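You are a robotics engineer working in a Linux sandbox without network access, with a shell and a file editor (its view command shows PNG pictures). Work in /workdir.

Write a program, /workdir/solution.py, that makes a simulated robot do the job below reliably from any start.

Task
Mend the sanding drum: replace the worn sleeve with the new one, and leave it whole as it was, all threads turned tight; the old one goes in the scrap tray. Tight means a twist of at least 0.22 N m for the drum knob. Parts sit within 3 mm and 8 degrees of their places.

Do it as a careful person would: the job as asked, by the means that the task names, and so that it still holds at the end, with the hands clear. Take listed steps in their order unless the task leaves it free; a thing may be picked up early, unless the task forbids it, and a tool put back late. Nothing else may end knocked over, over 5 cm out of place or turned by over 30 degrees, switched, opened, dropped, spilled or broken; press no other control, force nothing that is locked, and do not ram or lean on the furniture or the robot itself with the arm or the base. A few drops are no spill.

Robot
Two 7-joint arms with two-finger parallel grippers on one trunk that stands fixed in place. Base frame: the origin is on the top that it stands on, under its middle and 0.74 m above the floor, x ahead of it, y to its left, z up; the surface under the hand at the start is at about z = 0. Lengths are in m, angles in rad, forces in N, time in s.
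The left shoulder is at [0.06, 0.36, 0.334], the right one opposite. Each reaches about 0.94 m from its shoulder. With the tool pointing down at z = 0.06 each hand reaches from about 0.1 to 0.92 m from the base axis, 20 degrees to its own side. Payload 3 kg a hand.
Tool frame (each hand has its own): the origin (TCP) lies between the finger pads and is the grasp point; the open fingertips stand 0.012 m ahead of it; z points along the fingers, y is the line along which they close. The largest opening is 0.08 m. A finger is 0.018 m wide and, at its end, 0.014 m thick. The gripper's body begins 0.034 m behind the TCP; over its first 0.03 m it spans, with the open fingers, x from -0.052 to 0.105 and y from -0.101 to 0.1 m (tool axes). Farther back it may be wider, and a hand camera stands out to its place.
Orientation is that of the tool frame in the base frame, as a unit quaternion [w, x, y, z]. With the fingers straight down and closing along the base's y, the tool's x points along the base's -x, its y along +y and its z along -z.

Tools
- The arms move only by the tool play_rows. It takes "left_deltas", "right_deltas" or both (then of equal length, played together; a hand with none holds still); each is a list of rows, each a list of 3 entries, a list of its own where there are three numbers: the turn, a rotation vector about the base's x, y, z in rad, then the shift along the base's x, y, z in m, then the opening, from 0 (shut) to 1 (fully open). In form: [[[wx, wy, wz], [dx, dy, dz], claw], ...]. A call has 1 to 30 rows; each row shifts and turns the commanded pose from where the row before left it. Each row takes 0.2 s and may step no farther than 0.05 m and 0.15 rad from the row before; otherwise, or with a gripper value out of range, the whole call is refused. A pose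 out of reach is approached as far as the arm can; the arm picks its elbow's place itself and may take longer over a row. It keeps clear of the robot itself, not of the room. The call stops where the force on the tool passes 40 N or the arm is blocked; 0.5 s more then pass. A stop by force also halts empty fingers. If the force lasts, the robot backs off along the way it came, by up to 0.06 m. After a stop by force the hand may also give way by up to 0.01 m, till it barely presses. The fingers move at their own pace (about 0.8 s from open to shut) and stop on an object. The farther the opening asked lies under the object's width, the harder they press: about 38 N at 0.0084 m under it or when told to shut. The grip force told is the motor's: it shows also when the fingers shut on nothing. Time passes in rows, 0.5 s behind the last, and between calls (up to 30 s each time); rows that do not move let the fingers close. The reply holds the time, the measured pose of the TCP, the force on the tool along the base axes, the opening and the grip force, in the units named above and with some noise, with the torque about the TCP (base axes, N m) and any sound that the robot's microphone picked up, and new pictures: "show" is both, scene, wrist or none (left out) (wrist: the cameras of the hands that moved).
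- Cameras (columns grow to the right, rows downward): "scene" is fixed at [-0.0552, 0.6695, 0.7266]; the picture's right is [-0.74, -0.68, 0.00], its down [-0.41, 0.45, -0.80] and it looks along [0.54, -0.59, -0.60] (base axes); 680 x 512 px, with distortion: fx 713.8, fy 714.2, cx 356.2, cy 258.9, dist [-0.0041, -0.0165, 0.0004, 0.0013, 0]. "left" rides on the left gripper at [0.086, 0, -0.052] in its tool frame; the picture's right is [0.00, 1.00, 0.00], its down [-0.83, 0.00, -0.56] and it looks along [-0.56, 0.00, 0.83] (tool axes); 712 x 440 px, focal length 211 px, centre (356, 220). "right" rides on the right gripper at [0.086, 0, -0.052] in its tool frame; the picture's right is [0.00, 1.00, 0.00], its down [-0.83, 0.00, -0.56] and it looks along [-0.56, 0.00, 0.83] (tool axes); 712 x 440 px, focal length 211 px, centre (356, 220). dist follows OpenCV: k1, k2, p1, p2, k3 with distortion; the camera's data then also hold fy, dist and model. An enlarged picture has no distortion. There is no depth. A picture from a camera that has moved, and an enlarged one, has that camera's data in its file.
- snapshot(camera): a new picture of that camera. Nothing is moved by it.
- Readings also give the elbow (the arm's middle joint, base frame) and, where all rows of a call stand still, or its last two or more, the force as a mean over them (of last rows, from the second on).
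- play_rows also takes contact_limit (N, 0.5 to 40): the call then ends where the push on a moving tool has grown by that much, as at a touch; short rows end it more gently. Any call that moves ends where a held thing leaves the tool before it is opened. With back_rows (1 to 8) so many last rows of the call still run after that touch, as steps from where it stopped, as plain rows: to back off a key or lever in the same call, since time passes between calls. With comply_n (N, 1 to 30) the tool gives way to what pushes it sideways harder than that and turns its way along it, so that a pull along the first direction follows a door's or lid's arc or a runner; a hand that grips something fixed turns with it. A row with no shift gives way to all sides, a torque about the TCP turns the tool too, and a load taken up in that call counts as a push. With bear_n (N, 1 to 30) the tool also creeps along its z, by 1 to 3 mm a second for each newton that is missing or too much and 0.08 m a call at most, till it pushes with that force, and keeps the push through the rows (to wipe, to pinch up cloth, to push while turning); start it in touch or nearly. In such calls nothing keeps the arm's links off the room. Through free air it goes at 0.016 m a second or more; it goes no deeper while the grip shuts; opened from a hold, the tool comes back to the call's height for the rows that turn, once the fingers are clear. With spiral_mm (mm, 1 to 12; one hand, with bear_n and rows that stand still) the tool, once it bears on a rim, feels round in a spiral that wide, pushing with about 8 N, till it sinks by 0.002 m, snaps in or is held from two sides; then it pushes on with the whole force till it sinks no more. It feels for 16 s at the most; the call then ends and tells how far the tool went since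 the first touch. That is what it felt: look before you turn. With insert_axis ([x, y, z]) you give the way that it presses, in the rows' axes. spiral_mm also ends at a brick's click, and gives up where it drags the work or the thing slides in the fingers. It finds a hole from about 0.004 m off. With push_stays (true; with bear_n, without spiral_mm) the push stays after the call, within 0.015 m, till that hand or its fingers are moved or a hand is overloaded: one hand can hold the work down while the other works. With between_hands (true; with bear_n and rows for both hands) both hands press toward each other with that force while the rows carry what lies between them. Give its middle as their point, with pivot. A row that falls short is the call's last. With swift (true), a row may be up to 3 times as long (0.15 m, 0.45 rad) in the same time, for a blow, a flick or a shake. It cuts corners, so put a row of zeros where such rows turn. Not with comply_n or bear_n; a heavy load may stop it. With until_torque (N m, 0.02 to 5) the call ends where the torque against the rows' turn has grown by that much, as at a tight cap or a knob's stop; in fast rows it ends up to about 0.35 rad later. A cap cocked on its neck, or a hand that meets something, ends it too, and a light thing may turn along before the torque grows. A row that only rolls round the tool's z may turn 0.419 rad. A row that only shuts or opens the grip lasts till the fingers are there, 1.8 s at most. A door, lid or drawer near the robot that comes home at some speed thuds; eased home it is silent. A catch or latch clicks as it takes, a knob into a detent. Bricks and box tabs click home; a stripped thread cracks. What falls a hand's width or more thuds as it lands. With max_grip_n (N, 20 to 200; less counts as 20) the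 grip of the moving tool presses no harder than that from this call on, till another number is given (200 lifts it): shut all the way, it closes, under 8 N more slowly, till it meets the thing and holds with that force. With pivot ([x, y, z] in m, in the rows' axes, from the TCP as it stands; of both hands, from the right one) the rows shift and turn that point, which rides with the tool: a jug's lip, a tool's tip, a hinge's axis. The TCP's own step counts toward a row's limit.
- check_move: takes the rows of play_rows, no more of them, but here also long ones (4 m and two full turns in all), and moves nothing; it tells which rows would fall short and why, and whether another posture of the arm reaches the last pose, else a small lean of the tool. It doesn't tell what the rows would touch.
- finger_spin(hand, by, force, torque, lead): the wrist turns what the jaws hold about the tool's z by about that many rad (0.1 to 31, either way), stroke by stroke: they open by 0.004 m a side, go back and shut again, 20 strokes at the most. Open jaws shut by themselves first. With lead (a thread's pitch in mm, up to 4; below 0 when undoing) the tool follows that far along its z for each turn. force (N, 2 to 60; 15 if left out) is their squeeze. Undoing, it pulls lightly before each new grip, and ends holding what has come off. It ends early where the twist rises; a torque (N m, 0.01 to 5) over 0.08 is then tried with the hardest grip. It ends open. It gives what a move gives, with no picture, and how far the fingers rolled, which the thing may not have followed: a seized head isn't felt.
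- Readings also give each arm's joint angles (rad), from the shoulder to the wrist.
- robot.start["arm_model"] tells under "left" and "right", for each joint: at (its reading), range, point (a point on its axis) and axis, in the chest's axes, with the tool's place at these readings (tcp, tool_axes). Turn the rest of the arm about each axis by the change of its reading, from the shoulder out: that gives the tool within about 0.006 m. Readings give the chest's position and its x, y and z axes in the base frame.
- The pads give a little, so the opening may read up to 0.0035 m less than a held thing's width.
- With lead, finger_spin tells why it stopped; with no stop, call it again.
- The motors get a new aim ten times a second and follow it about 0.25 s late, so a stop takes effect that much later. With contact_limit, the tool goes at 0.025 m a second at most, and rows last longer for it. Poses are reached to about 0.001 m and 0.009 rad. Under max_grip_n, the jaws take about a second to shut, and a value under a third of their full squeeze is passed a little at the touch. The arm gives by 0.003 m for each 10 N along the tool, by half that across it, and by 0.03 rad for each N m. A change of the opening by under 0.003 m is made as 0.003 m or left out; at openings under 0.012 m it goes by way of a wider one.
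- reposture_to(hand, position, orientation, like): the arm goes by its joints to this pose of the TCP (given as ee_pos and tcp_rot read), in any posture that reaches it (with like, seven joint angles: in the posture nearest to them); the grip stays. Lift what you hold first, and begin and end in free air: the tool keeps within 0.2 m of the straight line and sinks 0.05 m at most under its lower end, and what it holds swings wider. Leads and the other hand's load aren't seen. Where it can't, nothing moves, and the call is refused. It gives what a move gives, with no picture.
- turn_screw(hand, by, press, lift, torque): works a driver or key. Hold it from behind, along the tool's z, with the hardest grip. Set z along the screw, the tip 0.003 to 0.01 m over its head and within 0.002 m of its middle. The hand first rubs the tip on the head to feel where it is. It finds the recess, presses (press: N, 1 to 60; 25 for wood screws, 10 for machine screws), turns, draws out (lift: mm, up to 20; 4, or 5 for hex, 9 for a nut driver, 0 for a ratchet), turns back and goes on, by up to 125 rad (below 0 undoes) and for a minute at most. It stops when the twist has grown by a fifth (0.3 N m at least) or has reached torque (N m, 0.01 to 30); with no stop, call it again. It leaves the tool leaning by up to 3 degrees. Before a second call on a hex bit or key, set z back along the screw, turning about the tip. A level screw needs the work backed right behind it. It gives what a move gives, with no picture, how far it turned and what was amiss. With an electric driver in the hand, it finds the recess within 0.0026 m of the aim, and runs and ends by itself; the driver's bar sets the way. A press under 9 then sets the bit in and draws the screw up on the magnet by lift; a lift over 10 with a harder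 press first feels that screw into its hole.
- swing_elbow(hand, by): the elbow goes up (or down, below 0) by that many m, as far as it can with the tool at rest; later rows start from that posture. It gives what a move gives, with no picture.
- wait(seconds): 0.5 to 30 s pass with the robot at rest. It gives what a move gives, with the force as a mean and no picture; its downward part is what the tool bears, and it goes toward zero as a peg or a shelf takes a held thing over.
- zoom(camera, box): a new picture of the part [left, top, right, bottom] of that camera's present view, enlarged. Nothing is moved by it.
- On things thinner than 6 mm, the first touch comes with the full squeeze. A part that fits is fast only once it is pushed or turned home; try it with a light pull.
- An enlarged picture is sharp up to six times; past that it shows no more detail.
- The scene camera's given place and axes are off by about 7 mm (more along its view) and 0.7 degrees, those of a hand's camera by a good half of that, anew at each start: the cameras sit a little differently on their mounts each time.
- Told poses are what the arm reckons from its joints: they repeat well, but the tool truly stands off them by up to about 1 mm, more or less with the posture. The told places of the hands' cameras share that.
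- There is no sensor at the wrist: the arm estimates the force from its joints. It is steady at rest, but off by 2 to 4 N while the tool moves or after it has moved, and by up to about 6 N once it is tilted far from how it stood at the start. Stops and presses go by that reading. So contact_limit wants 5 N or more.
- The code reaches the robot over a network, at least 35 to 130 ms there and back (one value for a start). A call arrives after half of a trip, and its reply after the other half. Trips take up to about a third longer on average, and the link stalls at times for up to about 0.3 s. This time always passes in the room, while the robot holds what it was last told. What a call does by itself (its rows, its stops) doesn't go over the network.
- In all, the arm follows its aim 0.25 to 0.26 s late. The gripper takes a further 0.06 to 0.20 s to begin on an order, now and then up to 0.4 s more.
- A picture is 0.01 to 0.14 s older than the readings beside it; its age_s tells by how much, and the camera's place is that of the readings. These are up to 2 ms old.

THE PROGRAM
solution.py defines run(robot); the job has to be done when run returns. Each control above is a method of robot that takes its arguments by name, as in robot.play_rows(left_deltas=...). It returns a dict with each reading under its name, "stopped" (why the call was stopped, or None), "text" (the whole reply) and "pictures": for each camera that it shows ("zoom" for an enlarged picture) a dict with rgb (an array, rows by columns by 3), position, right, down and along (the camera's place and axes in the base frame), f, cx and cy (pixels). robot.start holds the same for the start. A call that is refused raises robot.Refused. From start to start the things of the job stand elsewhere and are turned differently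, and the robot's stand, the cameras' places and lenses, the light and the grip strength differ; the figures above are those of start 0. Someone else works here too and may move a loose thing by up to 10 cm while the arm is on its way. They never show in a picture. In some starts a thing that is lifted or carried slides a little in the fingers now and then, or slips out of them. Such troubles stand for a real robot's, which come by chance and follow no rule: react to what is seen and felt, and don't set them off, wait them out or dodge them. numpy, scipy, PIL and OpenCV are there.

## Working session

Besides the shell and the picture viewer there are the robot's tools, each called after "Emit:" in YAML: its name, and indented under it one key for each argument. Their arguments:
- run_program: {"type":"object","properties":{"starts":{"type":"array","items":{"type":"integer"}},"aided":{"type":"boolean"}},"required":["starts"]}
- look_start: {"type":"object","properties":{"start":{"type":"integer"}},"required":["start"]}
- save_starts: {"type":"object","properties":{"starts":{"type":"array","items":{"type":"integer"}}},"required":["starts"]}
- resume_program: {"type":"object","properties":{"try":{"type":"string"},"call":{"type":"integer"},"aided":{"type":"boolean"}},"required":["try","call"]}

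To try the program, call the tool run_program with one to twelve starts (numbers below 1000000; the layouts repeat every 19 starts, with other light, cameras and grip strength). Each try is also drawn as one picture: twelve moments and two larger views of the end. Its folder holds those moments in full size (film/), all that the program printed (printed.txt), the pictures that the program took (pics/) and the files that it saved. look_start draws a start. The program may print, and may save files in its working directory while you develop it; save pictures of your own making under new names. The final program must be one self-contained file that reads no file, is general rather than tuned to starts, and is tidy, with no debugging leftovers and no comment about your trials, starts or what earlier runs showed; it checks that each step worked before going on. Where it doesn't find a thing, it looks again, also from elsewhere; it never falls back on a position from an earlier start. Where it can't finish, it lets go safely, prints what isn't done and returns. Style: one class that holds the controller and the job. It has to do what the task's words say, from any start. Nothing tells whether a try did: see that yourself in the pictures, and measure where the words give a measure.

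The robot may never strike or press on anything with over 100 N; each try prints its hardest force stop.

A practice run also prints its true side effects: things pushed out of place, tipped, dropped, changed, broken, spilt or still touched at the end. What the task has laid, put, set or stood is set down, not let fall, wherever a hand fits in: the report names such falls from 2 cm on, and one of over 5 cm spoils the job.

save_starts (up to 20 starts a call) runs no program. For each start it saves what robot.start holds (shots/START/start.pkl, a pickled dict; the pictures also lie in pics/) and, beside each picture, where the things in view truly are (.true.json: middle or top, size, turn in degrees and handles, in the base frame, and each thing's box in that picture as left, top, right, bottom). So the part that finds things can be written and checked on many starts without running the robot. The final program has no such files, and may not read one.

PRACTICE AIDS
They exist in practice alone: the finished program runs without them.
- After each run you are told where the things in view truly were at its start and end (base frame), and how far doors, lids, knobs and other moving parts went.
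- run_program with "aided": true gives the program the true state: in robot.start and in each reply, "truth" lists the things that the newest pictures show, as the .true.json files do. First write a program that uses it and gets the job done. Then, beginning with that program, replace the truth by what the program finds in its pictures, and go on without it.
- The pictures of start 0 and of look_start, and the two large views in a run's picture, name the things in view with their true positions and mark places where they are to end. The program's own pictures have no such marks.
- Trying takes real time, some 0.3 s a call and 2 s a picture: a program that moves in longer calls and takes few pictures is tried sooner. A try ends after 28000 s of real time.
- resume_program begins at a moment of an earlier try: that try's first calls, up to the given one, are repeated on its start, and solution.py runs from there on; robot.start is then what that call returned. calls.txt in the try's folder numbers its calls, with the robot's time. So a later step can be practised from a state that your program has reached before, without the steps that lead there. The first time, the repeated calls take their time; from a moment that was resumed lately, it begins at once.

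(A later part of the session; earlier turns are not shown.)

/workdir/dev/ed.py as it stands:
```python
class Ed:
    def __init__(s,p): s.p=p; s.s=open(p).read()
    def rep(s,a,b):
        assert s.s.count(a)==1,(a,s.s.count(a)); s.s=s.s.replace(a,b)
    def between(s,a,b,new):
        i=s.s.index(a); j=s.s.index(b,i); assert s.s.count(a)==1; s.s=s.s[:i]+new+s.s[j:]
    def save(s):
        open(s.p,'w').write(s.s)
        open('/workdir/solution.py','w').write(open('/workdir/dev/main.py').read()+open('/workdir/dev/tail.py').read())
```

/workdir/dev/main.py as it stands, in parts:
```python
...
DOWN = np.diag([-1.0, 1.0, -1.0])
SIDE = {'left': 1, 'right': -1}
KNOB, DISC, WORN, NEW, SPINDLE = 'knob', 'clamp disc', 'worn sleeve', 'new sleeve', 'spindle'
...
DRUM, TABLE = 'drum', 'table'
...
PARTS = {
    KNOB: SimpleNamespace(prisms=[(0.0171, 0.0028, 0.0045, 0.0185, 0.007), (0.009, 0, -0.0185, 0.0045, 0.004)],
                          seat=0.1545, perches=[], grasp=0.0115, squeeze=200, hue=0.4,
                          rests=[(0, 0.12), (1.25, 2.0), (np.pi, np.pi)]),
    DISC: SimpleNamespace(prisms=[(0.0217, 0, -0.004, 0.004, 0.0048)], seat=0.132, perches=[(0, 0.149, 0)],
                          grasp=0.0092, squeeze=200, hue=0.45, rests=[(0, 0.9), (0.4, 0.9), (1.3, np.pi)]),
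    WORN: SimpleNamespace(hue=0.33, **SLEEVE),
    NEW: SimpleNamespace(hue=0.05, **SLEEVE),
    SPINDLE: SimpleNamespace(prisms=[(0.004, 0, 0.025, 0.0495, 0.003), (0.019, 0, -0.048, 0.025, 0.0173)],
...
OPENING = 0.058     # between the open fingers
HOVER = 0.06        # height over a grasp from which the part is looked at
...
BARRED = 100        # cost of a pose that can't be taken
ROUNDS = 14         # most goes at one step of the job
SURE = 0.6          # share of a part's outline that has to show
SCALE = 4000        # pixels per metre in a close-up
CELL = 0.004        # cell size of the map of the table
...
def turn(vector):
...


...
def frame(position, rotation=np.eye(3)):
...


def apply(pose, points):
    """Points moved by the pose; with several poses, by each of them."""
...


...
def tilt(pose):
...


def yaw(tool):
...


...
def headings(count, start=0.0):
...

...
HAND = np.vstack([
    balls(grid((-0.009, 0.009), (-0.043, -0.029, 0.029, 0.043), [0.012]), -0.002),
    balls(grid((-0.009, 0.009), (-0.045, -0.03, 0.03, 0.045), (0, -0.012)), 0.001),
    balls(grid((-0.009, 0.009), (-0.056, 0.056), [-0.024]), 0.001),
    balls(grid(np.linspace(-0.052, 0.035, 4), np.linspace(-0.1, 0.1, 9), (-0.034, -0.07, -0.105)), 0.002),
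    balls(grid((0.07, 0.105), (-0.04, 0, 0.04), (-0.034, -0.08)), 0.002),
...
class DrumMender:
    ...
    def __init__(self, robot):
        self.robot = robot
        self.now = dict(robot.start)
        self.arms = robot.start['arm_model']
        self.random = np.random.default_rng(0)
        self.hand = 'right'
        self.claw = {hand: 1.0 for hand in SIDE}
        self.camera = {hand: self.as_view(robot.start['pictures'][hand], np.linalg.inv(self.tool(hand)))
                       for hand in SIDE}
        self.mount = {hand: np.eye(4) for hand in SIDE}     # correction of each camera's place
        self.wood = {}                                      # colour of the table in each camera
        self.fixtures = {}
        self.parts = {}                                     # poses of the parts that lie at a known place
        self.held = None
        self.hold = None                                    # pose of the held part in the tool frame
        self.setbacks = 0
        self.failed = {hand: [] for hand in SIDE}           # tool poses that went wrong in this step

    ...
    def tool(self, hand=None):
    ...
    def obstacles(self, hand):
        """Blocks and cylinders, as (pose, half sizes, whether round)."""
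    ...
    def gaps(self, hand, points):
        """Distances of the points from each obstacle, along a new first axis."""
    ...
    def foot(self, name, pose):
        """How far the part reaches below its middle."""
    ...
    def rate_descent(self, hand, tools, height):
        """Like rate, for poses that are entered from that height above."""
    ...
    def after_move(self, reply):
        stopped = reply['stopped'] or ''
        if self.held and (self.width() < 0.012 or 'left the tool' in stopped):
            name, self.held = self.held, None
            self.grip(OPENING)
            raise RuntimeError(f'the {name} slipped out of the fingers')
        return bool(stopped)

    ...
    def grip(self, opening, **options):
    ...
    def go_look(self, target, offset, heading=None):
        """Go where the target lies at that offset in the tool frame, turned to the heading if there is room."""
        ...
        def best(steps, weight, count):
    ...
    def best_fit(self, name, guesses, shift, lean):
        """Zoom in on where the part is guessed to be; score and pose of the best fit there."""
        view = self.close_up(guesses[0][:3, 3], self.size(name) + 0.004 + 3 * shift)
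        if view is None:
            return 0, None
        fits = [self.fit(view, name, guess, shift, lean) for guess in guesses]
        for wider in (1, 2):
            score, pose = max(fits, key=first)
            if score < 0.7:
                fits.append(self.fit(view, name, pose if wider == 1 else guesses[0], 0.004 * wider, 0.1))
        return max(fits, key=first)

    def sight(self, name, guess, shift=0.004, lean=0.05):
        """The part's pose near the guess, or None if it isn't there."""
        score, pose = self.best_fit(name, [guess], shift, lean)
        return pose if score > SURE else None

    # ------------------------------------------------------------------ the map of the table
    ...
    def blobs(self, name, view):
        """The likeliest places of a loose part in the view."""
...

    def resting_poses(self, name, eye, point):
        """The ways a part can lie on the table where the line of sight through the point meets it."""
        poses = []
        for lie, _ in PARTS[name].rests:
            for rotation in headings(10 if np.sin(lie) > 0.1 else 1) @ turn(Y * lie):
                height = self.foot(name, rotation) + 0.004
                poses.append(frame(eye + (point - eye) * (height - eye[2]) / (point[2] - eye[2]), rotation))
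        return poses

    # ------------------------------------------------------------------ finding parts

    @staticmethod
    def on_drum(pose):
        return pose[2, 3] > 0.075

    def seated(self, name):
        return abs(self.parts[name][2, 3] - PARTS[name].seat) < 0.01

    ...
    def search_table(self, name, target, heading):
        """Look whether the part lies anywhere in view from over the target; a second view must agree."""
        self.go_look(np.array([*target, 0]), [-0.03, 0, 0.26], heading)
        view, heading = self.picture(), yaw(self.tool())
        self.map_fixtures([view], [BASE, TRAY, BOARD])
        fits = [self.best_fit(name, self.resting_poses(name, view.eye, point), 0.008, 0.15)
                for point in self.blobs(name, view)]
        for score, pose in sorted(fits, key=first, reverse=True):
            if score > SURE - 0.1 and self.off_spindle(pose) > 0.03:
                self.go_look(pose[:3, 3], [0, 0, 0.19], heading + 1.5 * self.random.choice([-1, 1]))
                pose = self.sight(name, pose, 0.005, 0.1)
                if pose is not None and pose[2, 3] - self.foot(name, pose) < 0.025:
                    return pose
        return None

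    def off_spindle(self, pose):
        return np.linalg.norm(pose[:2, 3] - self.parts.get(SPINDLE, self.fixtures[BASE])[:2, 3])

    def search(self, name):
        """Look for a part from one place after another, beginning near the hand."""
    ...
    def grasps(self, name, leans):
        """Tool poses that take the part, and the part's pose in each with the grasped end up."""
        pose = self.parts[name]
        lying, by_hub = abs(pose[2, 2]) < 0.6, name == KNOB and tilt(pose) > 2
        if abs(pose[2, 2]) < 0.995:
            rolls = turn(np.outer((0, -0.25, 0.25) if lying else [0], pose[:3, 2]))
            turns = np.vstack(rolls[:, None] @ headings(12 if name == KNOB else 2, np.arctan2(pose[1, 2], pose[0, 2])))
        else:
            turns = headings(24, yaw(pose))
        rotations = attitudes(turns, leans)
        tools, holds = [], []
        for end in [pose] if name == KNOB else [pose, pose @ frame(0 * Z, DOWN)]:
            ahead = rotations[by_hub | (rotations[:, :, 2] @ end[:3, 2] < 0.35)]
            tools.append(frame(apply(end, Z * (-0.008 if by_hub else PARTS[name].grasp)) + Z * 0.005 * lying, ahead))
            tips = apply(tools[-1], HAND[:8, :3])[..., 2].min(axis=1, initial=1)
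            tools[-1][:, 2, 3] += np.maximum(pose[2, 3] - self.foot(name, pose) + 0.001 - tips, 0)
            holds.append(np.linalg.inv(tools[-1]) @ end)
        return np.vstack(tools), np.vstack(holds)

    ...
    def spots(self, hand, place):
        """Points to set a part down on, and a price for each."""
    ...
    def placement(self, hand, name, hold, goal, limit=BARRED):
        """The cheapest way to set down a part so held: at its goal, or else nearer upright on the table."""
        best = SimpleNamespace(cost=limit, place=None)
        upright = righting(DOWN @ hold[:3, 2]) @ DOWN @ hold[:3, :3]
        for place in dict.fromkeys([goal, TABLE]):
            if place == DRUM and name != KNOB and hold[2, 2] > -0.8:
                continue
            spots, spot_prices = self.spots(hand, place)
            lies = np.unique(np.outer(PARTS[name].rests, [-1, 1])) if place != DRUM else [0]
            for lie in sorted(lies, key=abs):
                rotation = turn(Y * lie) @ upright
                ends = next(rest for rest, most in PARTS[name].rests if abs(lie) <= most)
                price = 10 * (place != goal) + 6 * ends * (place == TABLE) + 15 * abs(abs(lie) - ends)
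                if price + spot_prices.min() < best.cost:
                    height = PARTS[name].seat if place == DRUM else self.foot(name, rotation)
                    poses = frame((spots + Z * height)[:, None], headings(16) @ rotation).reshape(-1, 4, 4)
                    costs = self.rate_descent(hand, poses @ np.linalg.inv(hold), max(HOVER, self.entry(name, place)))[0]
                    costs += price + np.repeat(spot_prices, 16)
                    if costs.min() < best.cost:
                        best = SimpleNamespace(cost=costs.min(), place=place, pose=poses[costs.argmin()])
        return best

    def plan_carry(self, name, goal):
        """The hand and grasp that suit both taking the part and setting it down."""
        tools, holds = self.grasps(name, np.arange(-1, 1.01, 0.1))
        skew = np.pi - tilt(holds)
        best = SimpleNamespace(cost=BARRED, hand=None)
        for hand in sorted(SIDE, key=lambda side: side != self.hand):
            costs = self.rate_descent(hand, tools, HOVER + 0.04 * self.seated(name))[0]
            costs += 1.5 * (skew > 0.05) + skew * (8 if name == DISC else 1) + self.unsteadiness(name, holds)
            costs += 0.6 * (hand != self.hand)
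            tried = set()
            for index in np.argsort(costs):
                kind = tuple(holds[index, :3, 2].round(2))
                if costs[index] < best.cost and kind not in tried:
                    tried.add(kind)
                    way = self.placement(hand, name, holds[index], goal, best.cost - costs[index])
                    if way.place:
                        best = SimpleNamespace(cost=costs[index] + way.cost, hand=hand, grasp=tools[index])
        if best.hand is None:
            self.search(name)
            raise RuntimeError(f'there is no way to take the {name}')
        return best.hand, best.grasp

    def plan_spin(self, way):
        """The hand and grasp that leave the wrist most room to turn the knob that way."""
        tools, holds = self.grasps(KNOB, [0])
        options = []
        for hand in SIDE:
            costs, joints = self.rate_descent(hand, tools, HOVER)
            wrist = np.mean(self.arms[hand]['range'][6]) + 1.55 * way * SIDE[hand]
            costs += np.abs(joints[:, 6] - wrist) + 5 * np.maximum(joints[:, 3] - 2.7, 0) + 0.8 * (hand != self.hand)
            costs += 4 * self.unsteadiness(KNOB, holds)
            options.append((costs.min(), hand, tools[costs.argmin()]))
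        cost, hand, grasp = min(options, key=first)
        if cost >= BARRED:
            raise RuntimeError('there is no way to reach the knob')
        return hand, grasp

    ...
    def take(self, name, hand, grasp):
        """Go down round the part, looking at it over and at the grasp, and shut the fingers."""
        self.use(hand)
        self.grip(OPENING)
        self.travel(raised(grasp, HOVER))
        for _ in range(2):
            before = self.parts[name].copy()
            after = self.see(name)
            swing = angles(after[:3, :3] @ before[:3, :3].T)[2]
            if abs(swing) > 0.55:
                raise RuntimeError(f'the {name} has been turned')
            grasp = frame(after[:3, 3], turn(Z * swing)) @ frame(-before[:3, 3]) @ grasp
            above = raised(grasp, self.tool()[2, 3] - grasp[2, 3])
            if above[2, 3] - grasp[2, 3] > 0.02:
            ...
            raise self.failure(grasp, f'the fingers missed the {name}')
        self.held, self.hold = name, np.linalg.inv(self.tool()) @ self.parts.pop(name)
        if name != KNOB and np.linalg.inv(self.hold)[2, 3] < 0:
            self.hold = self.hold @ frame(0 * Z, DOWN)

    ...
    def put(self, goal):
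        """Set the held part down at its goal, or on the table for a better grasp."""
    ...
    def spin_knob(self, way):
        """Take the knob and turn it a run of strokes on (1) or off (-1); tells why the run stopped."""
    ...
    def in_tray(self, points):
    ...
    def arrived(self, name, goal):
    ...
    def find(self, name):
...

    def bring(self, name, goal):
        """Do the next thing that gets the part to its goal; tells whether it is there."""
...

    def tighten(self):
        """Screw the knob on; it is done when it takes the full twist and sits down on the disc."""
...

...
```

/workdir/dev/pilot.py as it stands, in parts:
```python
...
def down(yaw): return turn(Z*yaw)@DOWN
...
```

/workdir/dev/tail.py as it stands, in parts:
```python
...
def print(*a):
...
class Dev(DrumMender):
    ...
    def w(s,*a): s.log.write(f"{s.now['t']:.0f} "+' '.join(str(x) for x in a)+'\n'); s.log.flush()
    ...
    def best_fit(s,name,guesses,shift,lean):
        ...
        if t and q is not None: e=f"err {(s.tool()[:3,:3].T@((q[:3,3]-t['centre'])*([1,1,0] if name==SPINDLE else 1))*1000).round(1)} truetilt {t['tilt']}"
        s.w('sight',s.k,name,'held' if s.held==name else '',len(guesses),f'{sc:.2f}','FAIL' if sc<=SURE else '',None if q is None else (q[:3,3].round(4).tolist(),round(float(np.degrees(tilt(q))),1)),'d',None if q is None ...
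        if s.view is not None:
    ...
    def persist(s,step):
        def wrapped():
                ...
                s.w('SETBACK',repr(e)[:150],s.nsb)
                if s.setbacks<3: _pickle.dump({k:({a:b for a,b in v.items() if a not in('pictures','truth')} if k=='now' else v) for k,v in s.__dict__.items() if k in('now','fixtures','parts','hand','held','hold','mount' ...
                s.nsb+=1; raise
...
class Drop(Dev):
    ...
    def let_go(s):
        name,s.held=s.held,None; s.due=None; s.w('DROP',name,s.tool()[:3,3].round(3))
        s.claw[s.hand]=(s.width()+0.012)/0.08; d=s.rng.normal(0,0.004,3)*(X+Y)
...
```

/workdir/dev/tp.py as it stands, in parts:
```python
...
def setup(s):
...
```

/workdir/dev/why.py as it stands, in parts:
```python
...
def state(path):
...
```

```bash
cd /workdir; echo == 3014; sed -n '/DROP clamp/,/STEP bring (.worn/p' runs/032_start3014/log.txt | grep "sight\|SETB" | cut -c1-170 | awk '{k=$0} / 0\.[6-9][0-9] |SETB/{print}' | tail -12; echo == 3015; awk '/DROP knob/{n++} n>=2' runs/032_start3015/log.txt | grep "sight\|SETB" | cut -c1-170 | head -14; python3 - <<'EOF'
import cv2,numpy as np,re
def ks(d,after,n):
    t=open(f'runs/032_start{d}/log.txt').read(); t=t[t.rindex(after):]
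    return [f'032_start{d}/s{int(k):03d}' for k in re.findall(r'sight (\d+)',t)[:n]]
fs=ks(3014,'DROP clamp',2)+ks(3015,'DROP knob',4)
cv2.imwrite('/tmp/v.png',np.vstack([np.hstack([cv2.resize(cv2.imread(f'runs/{f}.jpg'),(380,380)) for f in fs[i:i+3]]) for i in (0,3)]))
EOF
```

```text
== 3014
441 sight 41 clamp disc  21 0.68  ([0.182, 0.103, 0.0258], 92.0) d [-4.  19.7 17.8] err [103.7  -3.5 123.2] truetilt 93
494 sight 49 clamp disc  21 0.66  ([0.256, 0.2098, 0.025], 72.3) d [ 4.3 18.9 17. ] err [-163.6  128.3   93.6] truetilt 93
494 sight 51 clamp disc  21 0.60  ([0.6981, 0.3255, 0.0093], 38.8) d [-24.4  -3.7   1.3] err [-557.9  -93.2   26.3] truetilt 93
520 sight 53 clamp disc  21 0.66  ([0.5697, -0.1467, 0.0257], 72.1) d [-14.4 -17.6  17.7] err [-383.4   11.9   47.1] truetilt 93
550 sight 58 clamp disc  21 0.66  ([0.1887, 0.0142, 0.026], 87.5) d [-4.8 -8.4 18. ] err [-14.5  37.4 128.4] truetilt 93
550 sight 59 clamp disc  21 0.67  ([0.0168, -0.2697, 0.0251], 58.8) d [10.3 24.  17.1] err [ 29.9 366.2 121.7] truetilt 93
585 SETBACK RuntimeError('the clamp disc is nowhere to be seen') 3
594 sight 65 clamp disc  21 0.66  ([0.1968, -0.0278, 0.0259], 97.5) d [-6.9 -0.5 17.9] err [ 19.8 -47.2 129.9] truetilt 93
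627 sight 72 clamp disc  21 0.66  ([0.2059, -0.0396, 0.0264], 80.0) d [ -7.9 -10.8  18.4] err [ 19.9  66.7 122.4] truetilt 93
657 sight 75 clamp disc  21 0.68  ([0.1821, 0.1019, 0.0261], 87.6) d [-2.4 22.  18.1] err [ 86.3 -55.2 123.3] truetilt 93
716 sight 85 clamp disc  21 0.65  ([0.2137, 0.2483, 0.0256], 100.0) d [12.4  3.9 17.6] err [-49.9 229.8 115.7] truetilt 93
743 sight 87 clamp disc  1 0.67  ([0.2663, 0.1049, 0.02], 71.1) d [  3.2 -14.9  -4.5] err [ -4.7 -83.6 132.4] truetilt 93
== 3015
802 SETBACK RuntimeError('test drop knob') 5
811 sight 75 knob  2 0.00 FAIL ([0.2844, 0.0139, 0.1557], 4.8) d [-11.6  -2.1   1.2] err [ -46.8 -101.1 -130.3] truetilt 145
813 sight 76 knob  12 0.44 FAIL ([0.2374, 0.1172, 0.0172], 60.4) d [-0.9  6.1 -5.3] err [0.6 1.2 8.8] truetilt 145
822 sight 77 knob  12 0.39 FAIL ([0.239, 0.1142, 0.0179], 73.0) d [ 0.2  2.8 -4.6] err [ 1.4 -1.5  8.1] truetilt 145
833 sight 78 knob  12 0.41 FAIL ([0.2336, 0.1155, 0.0211], 72.9) d [-4.3  3.8 -1.4] err [-2.3 -3.7  4.9] truetilt 145
833 sight 79 knob  12 0.51 FAIL ([0.0269, -0.6596, 0.0191], 72.4) d [ -1.3 -13.4  -3.4] err [-790.1  147.9    5.7] truetilt 145
833 sight 80 knob  12 0.53 FAIL ([0.2764, -0.6716, 0.0197], 74.2) d [-3.9 -1.4 -2.8] err [-692.2  377.7    5.5] truetilt 145
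856 sight 81 knob  1 0.00 FAIL ([0.2842, -0.678, 0.0212], 66.7) d [ 7.8 -6.4  1.5] err [-434.6 -666.1    5.3] truetilt 145
865 sight 82 knob  1 0.00 FAIL ([0.0269, -0.6596, 0.0191], 72.4) d [0. 0. 0.] err [ 725.1  319.1 -136.1] truetilt 145
882 sight 83 knob  2 0.00 FAIL ([0.2944, -0.0068, 0.1489], 8.1) d [ -1.6 -22.8  -5.6] err [ 103.   -87.1 -123.1] truetilt 145
890 sight 84 knob  2 0.00 FAIL ([0.3204, 0.0305, 0.1551], 3.0) d [24.4 14.5  0.6] err [  -3.3  118.7 -129.1] truetilt 145
908 sight 85 knob  12 0.00 FAIL ([0.2128, -0.6686, 0.0198], 1.2) d [ 6.9  7.7 -2.7] err [-356.2 -699.5    8.9] truetilt 145
908 sight 86 knob  12 0.00 FAIL ([0.28, -0.6625, 0.0233], 1.1) d [ 5.6 -0.4  0.8] err [-412.1 -661.8    5.2] truetilt 145
923 sight 87 knob  12 0.42 FAIL ([0.2382, 0.11, 0.0264], 67.3) d [-0.4 -2.8  3.9] err [ 2.6  5.4 -0.5] truetilt 145
```

View /tmp/v.png

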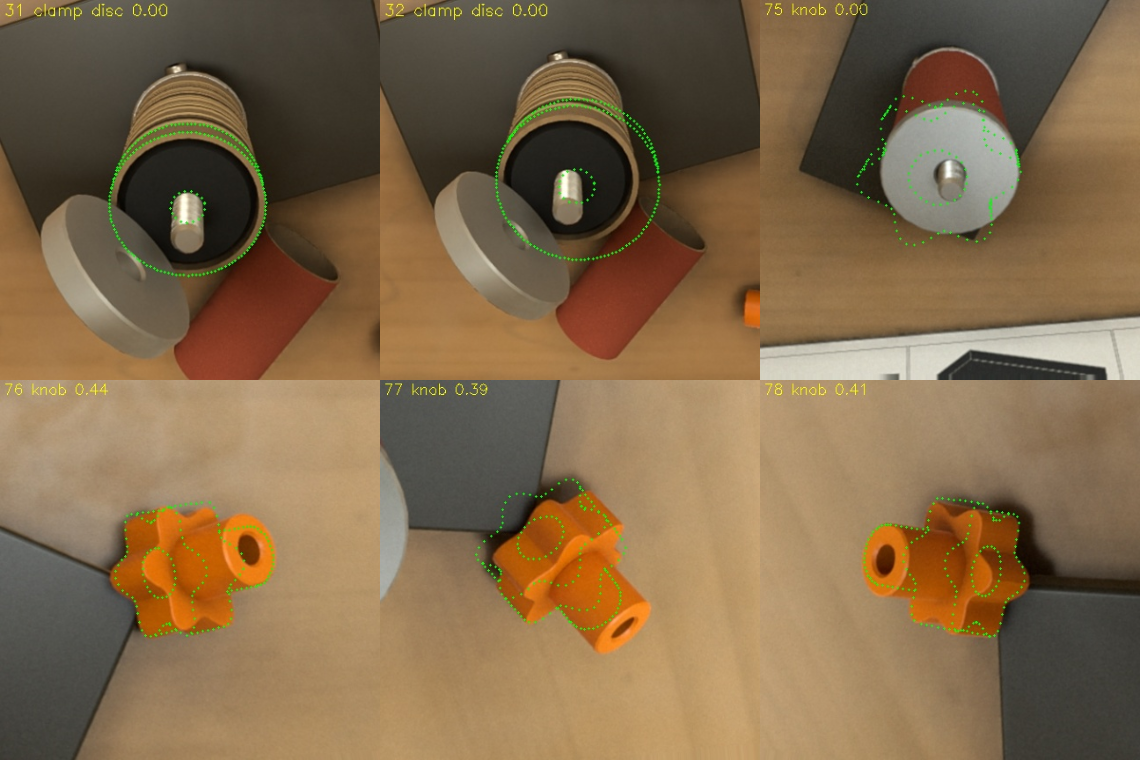

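```bash
cd /workdir; cat > dev/t2.py <<'EOF'
import sys; sys.path.insert(0,'dev'); from why import *; import collections
def explain(m,name):
    print({k:(v[:3,3].round(3).tolist(),round(float(tilt(v)),2),v[:2,2].round(2).tolist()) for k,v in m.parts.items()})
    tools,holds=m.grasps(name,np.arange(-1,1.01,0.1))
    for hand in SIDE:
        c,j=m.rate_descent(hand,tools,HOVER); ok=c<BARRED; print(hand,len(tools),'feasible',ok.sum(),'unreached',(c>=1000).sum(),'min',c.min().round(1))
        g=(m.gaps(hand,apply(tools,HAND[:,:3]))-HAND[:,3]).min(2); obs=m.obstacles(hand)
        reach=c<1000; best=np.argsort(-np.where(reach,g.min(0),-9))[:3]
        for i in best: k=g[:,i].argmin(); print('  gap',g[k,i].round(3),obs[k][0][:3,3].round(2),np.round(obs[k][1],3),'lean',(np.pi-tilt(tools[i])).round(2),'yaw',yaw(tools[i]).round(2),c[i].round(1))
if __name__=='__main__':
    m=state(sys.argv[1]); explain(m,sys.argv[2])
EOF
python3 dev/t2.py runs/032_start3023/state2.pkl "new sleeve"; cat dev/tg.py; nproc
```

```text
{'spindle': ([0.261, -0.013, 0.1], 0.0, [0.0, 0.0]), 'knob': ([0.391, 0.081, 0.019], 0.0, [0.0, -0.0]), 'clamp disc': ([0.36, -0.098, 0.005], 0.0, [-0.0, -0.0]), 'worn sleeve': ([0.293, -0.273, 0.043], 0.0, [0.0, -0.0]), 'new sleeve': ([0.422, 0.136, 0.021], 1.57, [0.99, 0.12])}
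left 168 feasible 0 unreached 31 min 103.7
  gap -0.002 [0.39 0.08 0.03] [0.02  0.02  0.007] lean 0.25 yaw 0.12 110.2
  gap -0.002 [0.39 0.08 0.03] [0.02  0.02  0.007] lean 0.27 yaw 0.12 108.9
  gap -0.002 [0.39 0.08 0.03] [0.02  0.02  0.007] lean 0.27 yaw 0.12 111.1
right 168 feasible 0 unreached 23 min 103.6
  gap -0.002 [0.39 0.08 0.03] [0.02  0.02  0.007] lean 0.25 yaw 0.12 107.5
  gap -0.002 [0.39 0.08 0.03] [0.02  0.02  0.007] lean 0.27 yaw 0.12 107.4
  gap -0.002 [0.39 0.08 0.03] [0.02  0.02  0.007] lean 0.27 yaw 0.12 107.6
import sys; sys.path.insert(0,'dev'); from tp import *
from mont import mont
rng=np.random.default_rng(1)
kinds=[(KNOB,0),(KNOB,1.25),(KNOB,np.pi),(DISC,0),(NEW,0),(NEW,np.pi/2)]
stat={k:[0,0] for k in kinds}; ims=[]
for s in (0,4,7,12):
    m=setup(s)
    if TRAY not in m.fixtures: continue
    for n in (KNOB,DISC,WORN,NEW): del m.parts[n]
    im=np.full((420,640,3),255,np.uint8); px=lambda p:(int(320-p[1]*600),int(420-p[0]*600))
    for n,P in m.fixtures.items():
        l,w,h=FIXTURES[n]; cv2.polylines(im,[np.array([px(p) for p in apply(P,np.array([[l,w,0],[l,-w,0],[-l,-w,0],[-l,w,0]])/2)])],True,(0,0,0),1)
    for h in SIDE: cv2.circle(im,px(m.shoulder(h)),60,(0,0,0))
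    for i in range(300):
        name,lie=kinds[i%6]; R=turn(Z*rng.uniform(0,6.3))@turn(Y*lie); p=np.r_[rng.uniform(0.14,0.56),rng.uniform(-0.38,0.38),0]
        for n,h in ((BASE,0.012),(BOARD,0.009),(TRAY,0.004)):
            if n in m.fixtures and np.all(np.abs(apply(np.linalg.inv(m.fixtures[n]),p)[:2])<np.array(FIXTURES[n][:2])/2): p[2]=h
        P=frame(p+Z*(m.foot(name,R)+0.0005),R)
        if m.gaps('left',np.vstack([apply(P,m.rims(name)),P[None,:3,3]])).min()<0: continue
        m.parts[name]=P; tools,holds=m.grasps(name,np.arange(-1,1.01,0.1))
        c=min(m.rate_descent(h,tools,HOVER)[0].min() for h in SIDE); del m.parts[name]
        stat[(name,lie)][0]+=1; stat[(name,lie)][1]+=c>=BARRED
        cv2.putText(im,'KkUDSL'[i%6],(px(p)[0]-4,px(p)[1]+4),0,0.4,(0,0,255) if c>=BARRED else (0,170,0),1+int(c>=BARRED))
    ims.append(im)
print(stat); cv2.imwrite('/tmp/m.png',mont(ims,2))
2
```

```bash
cd /workdir; grep -A8 "TAKE knob.*0.027\]" runs/032_start3016/log.txt | grep -c . ; sed -n '/STEP tighten/,$p' runs/032_start3016/log.txt | grep max_grip | awk '{print $11}' | head -5 | tr '\n' ' '; cat > /tmp/e.py <<'EOF'
import sys; sys.path.insert(0,'dev')
from ed import Ed
e=Ed('dev/main.py')
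e.between("    KNOB: SimpleNamespace(","    WORN: SimpleNamespace","""    KNOB: SimpleNamespace(prisms=[(0.0171, 0.0028, 0.0045, 0.0185, 0.007), (0.009, 0, -0.0185, 0.0045, 0.004)],
                          seat=0.1545, perches=[(0, 0.1685, 0)], grasp=0.0115, squeeze=200, hue=0.4,
                          rests=[(0, 0.12), (1.25, 1.85), (np.pi, np.pi)]),
    DISC: SimpleNamespace(prisms=[(0.0217, 0, -0.004, 0.004, 0.0048)], seat=0.132, grasp=0.0092, squeeze=200, hue=0.45,
                          perches=[(0, 0.149, 0), (0.008, 0.148, 0.5), (0.012, 0.148, 1), (0.016, 0.149, 1.55)],
                          rests=[(0, 0.9), (np.pi / 2, np.pi / 2)]),
""")
e.rep("ROUNDS = 14 ","ROUNDS = 16 ")
e.rep("SURE = 0.6          # share of a part's outline that has to show\n","MAYBE, LIKELY, SURE = 0.5, 0.6, 0.7     # shares of a part's outline that show\n")
e.rep("            if score < 0.7:\n","            if score < SURE:\n")
e.rep("""    def sight(self, name, guess, shift=0.004, lean=0.05):
        \"\"\"The part's pose near the guess, or None if it isn't there.\"\"\"
        score, pose = self.best_fit(name, [guess], shift, lean)
        return pose if score > SURE else None
""","""    def sight(self, name, guess, shift=0.004, lean=0.05, least=LIKELY):
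        \"\"\"The part's pose near the guess, or None if it isn't there.\"\"\"
        score, pose = self.best_fit(name, [guess], shift, lean)
        return pose if score > least else None
""")
e.between("    def resting_poses","    # ------------------------------------------------------------------ finding",'''    def fit_on_table(self, name, eye, point, lies):
        """Best fit of a part that lies at one of these tilts where the line of sight through the point comes down."""
        guesses = []
        for lie in lies:
            for rotation in headings(10 if np.sin(lie) > 0.1 else 1) @ turn(Y * lie):
                height = self.foot(name, rotation) + 0.004
                guesses.append(frame(eye + (point - eye) * (height - eye[2]) / (point[2] - eye[2]), rotation))
        return self.best_fit(name, guesses, 0.008, 0.15)

''')
e.between("        fits = [self.best_fit(name, self.resting_poses","    def off_spindle",'''        points, rests = list(self.blobs(name, view)), [lie for lie, _ in PARTS[name].rests]
        fits = [self.fit_on_table(name, view.eye, point, rests) for point in points]
        if all(score < SURE for score, _ in fits):
            propped = np.arange(0.4, rests[-1] - 0.2, 0.4)
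            fits = [max(fit, self.fit_on_table(name, view.eye, point, propped), key=first)
                    for fit, point in zip(fits, points) if fit[0]]
        for score, pose in sorted(fits, key=first, reverse=True):
            if score > MAYBE and self.off_spindle(pose) > 0.03:
                self.go_look(pose[:3, 3], [0, 0, 0.19], heading + 1.5 * self.random.choice([-1, 1]))
                pose = self.sight(name, pose, 0.005, 0.1, least=SURE)
                if pose is not None and pose[2, 3] - self.foot(name, pose) < 0.025:
                    return pose
        return None

''')
e.rep("""        score, pose = max(fits, key=first)
        return pose if score > SURE else None
""","""        score, pose = max(fits, key=first)
        return pose if score > (SURE + LIKELY) / 2 else None
""")
e.rep("""            tools.append(frame(apply(end, Z * (-0.008 if by_hub else PARTS[name].grasp)) + Z * 0.005 * lying, ahead))
""","""            tools.append(frame(apply(end, (-Z if by_hub else Z) * PARTS[name].grasp) + Z * 0.005 * lying, ahead))
""")
e.rep("""                price = 10 * (place != goal) + 6 * ends * (place == TABLE) + 15 * abs(abs(lie) - ends)
                if price + spot_prices.min() < best.cost:
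                    height = PARTS[name].seat if place == DRUM else self.foot(name, rotation)
                    poses""","""                price = 10 * (place != goal) + 12 * ends * (place == TABLE) + 10 * abs(abs(lie) - ends)
                height = PARTS[name].seat if place == DRUM else self.foot(name, rotation)
                lowest = apply(frame(Z * height, rotation) @ np.linalg.inv(hold), HAND[:, :3])[:, 2] - HAND[:, 3]
                if price + spot_prices.min() < best.cost and lowest.min() + spots[0, 2] > 0:
                    poses""")
e.rep("""        \"\"\"The hand and grasp that suit both taking the part and setting it down.\"\"\"""","""        \"\"\"The hand and grasp that suit both taking the part and setting it down; None if there are none.\"\"\"""")
e.rep("""        best = SimpleNamespace(cost=BARRED, hand=None)
""","""        least, plan = BARRED, None
""")
e.between("                if costs[index] < best.cost and kind","    def plan_spin","""                if costs[index] < least and kind not in tried:
                    tried.add(kind)
                    way = self.placement(hand, name, holds[index], goal, least - costs[index])
                    if way.place:
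                        least, plan = costs[index] + way.cost, (hand, tools[index])
        return plan

""")
e.rep("""        self.setbacks = 0
        self.failed = {hand""","""        self.fallen = None                                  # a part that slipped out and wasn't taken up since
        self.setbacks = 0
        self.failed = {hand""")
e.rep("""            name, self.held = self.held, None
            self.grip(OPENING)
            raise RuntimeError(f'the {name} slipped out of the fingers')""","""            self.fallen, self.held = self.held, None
            self.grip(OPENING)
            raise RuntimeError(f'the {self.fallen} slipped out of the fingers')""")
e.rep("""        self.held, self.hold = name, np.linalg.inv(self.tool()) @ self.parts.pop(name)
""","""        self.held, self.hold, self.fallen = name, np.linalg.inv(self.tool()) @ self.parts.pop(name), None
""")
e.between("    def bring(self, name, goal):","    def tighten(self):",'''    def make_room(self, name):
        """For a part that can't be taken: move its nearest loose neighbour away, or look at it anew."""
        self.fallen = None
        middle = self.parts[name][:3, 3]
        gaps = {other: np.linalg.norm(pose[:3, 3] - middle) for other, pose in self.parts.items()
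                if other != name and not self.on_drum(pose) and not self.in_tray(pose[:3, 3])}
        for other in sorted(gaps, key=gaps.get):
            plan = gaps[other] < 0.13 and self.plan_carry(other, TABLE)
            if plan:
                return self.take(other, *plan)
        self.search(name)
        raise RuntimeError(f'there is no way to take the {name}')

    def bring(self, name, goal):
        """Do the next thing that gets the part to its goal; tells whether it is there."""
        if not self.held:
            self.find(name)
            if self.arrived(name, goal) and (goal == TABLE or name != self.fallen):
                return True
            if name == KNOB and self.arrived(KNOB, DRUM):
                self.spin_knob(-1)
            elif plan := self.plan_carry(name, goal):
                self.take(name, *plan)
            else:
                self.make_room(name)
        if self.held:
            self.put(goal if self.held == name else TABLE)
        return False

''')
e.save()
t=Ed('dev/tail.py')
t.rep("'FAIL' if sc<=SURE","'FAIL' if sc<=LIKELY")
t.rep("name,s.held=s.held,None; s.due=None","name,s.held=s.held,None; s.fallen=name; s.due=None")
t.rep("'claw','setbacks')","'claw','setbacks','fallen')")
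open('dev/tail.py','w').write(t.s); e.save()
EOF
python3 /tmp/e.py; awk 'length>120{print FILENAME": "FNR": "length}' dev/main.py; cat > dev/t3.py <<'EOF'
import sys; sys.path.insert(0,'dev'); from tp import *
def desc(m,name,goal):
    t0=time.time(); p=m.plan_carry(name,goal)
    if not p: return 'NONE'
    h,g=p; P=m.parts[name]; hold=np.linalg.inv(g)@P
    if name!=KNOB and np.linalg.inv(hold)[2,3]<0: hold=hold@frame(0*Z,DOWN)
    del m.parts[name]; w=m.placement(h,name,hold,goal); m.parts[name]=P; T=w.pose@np.linalg.inv(hold)
    return f"{h[0]} {np.pi-tilt(g):.1f}>{np.pi-tilt(T):.1f} {w.place[:5]} lie{tilt(w.pose):.2f} c{w.cost:.0f} {time.time()-t0:.0f}s"+(f" {w.pose[:2,3].round(2)}" if w.place==TABLE else '')
if __name__=='__main__':
  for s,p in ((14,(0.42,0.13)),(16,(0.39,0.0)),(11,(0.27,0.07)),(7,(0.33,-0.1))):
    m=setup(s); del m.parts[NEW]
    o=str(s)
    for lie in (np.pi,2.5,1.57,1.25):
        R=turn(Z*1.0)@turn(Y*lie); m.parts[KNOB]=frame([*p,m.foot(KNOB,R)],R); o+=' | '+desc(m,KNOB,DRUM)
    print(o,flush=True)
EOF
python3 dev/t3.py
```

```text
49
0.0353 0.0353 0.0353 0.0353 0.0353 14 | r 0.9>0.4 table lie1.85 c34 4s [0.18 0.04] | r 0.2>0.4 table lie1.85 c34 2s [0.42 0.1 ] | r 0.2>1.4 drum lie0.00 c3 2s | r 0.1>1.1 drum lie0.00 c3 2s
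16 | r 0.9>0.4 table lie1.85 c33 6s [0.39 0.04] | r 0.9>1.6 drum lie0.00 c7 5s | r 0.7>0.9 drum lie0.00 c2 3s | r 0.7>0.6 drum lie0.00 c1 3s
11 | r 0.9>0.4 table lie1.85 c33 5s [0.18 0.01] | r 1.0>1.5 drum lie0.00 c6 3s | r 0.5>1.1 drum lie0.00 c2 1s | r 0.5>0.8 drum lie0.00 c1 1s
7 | l 0.4>0.9 table lie1.85 c35 2s [0.45 0.3 ] | l 0.1>0.7 table lie1.85 c34 3s [0.45 0.3 ] | l 0.2>1.4 drum lie0.00 c7 3s | l 0.3>1.4 drum lie0.00 c4 5s
```

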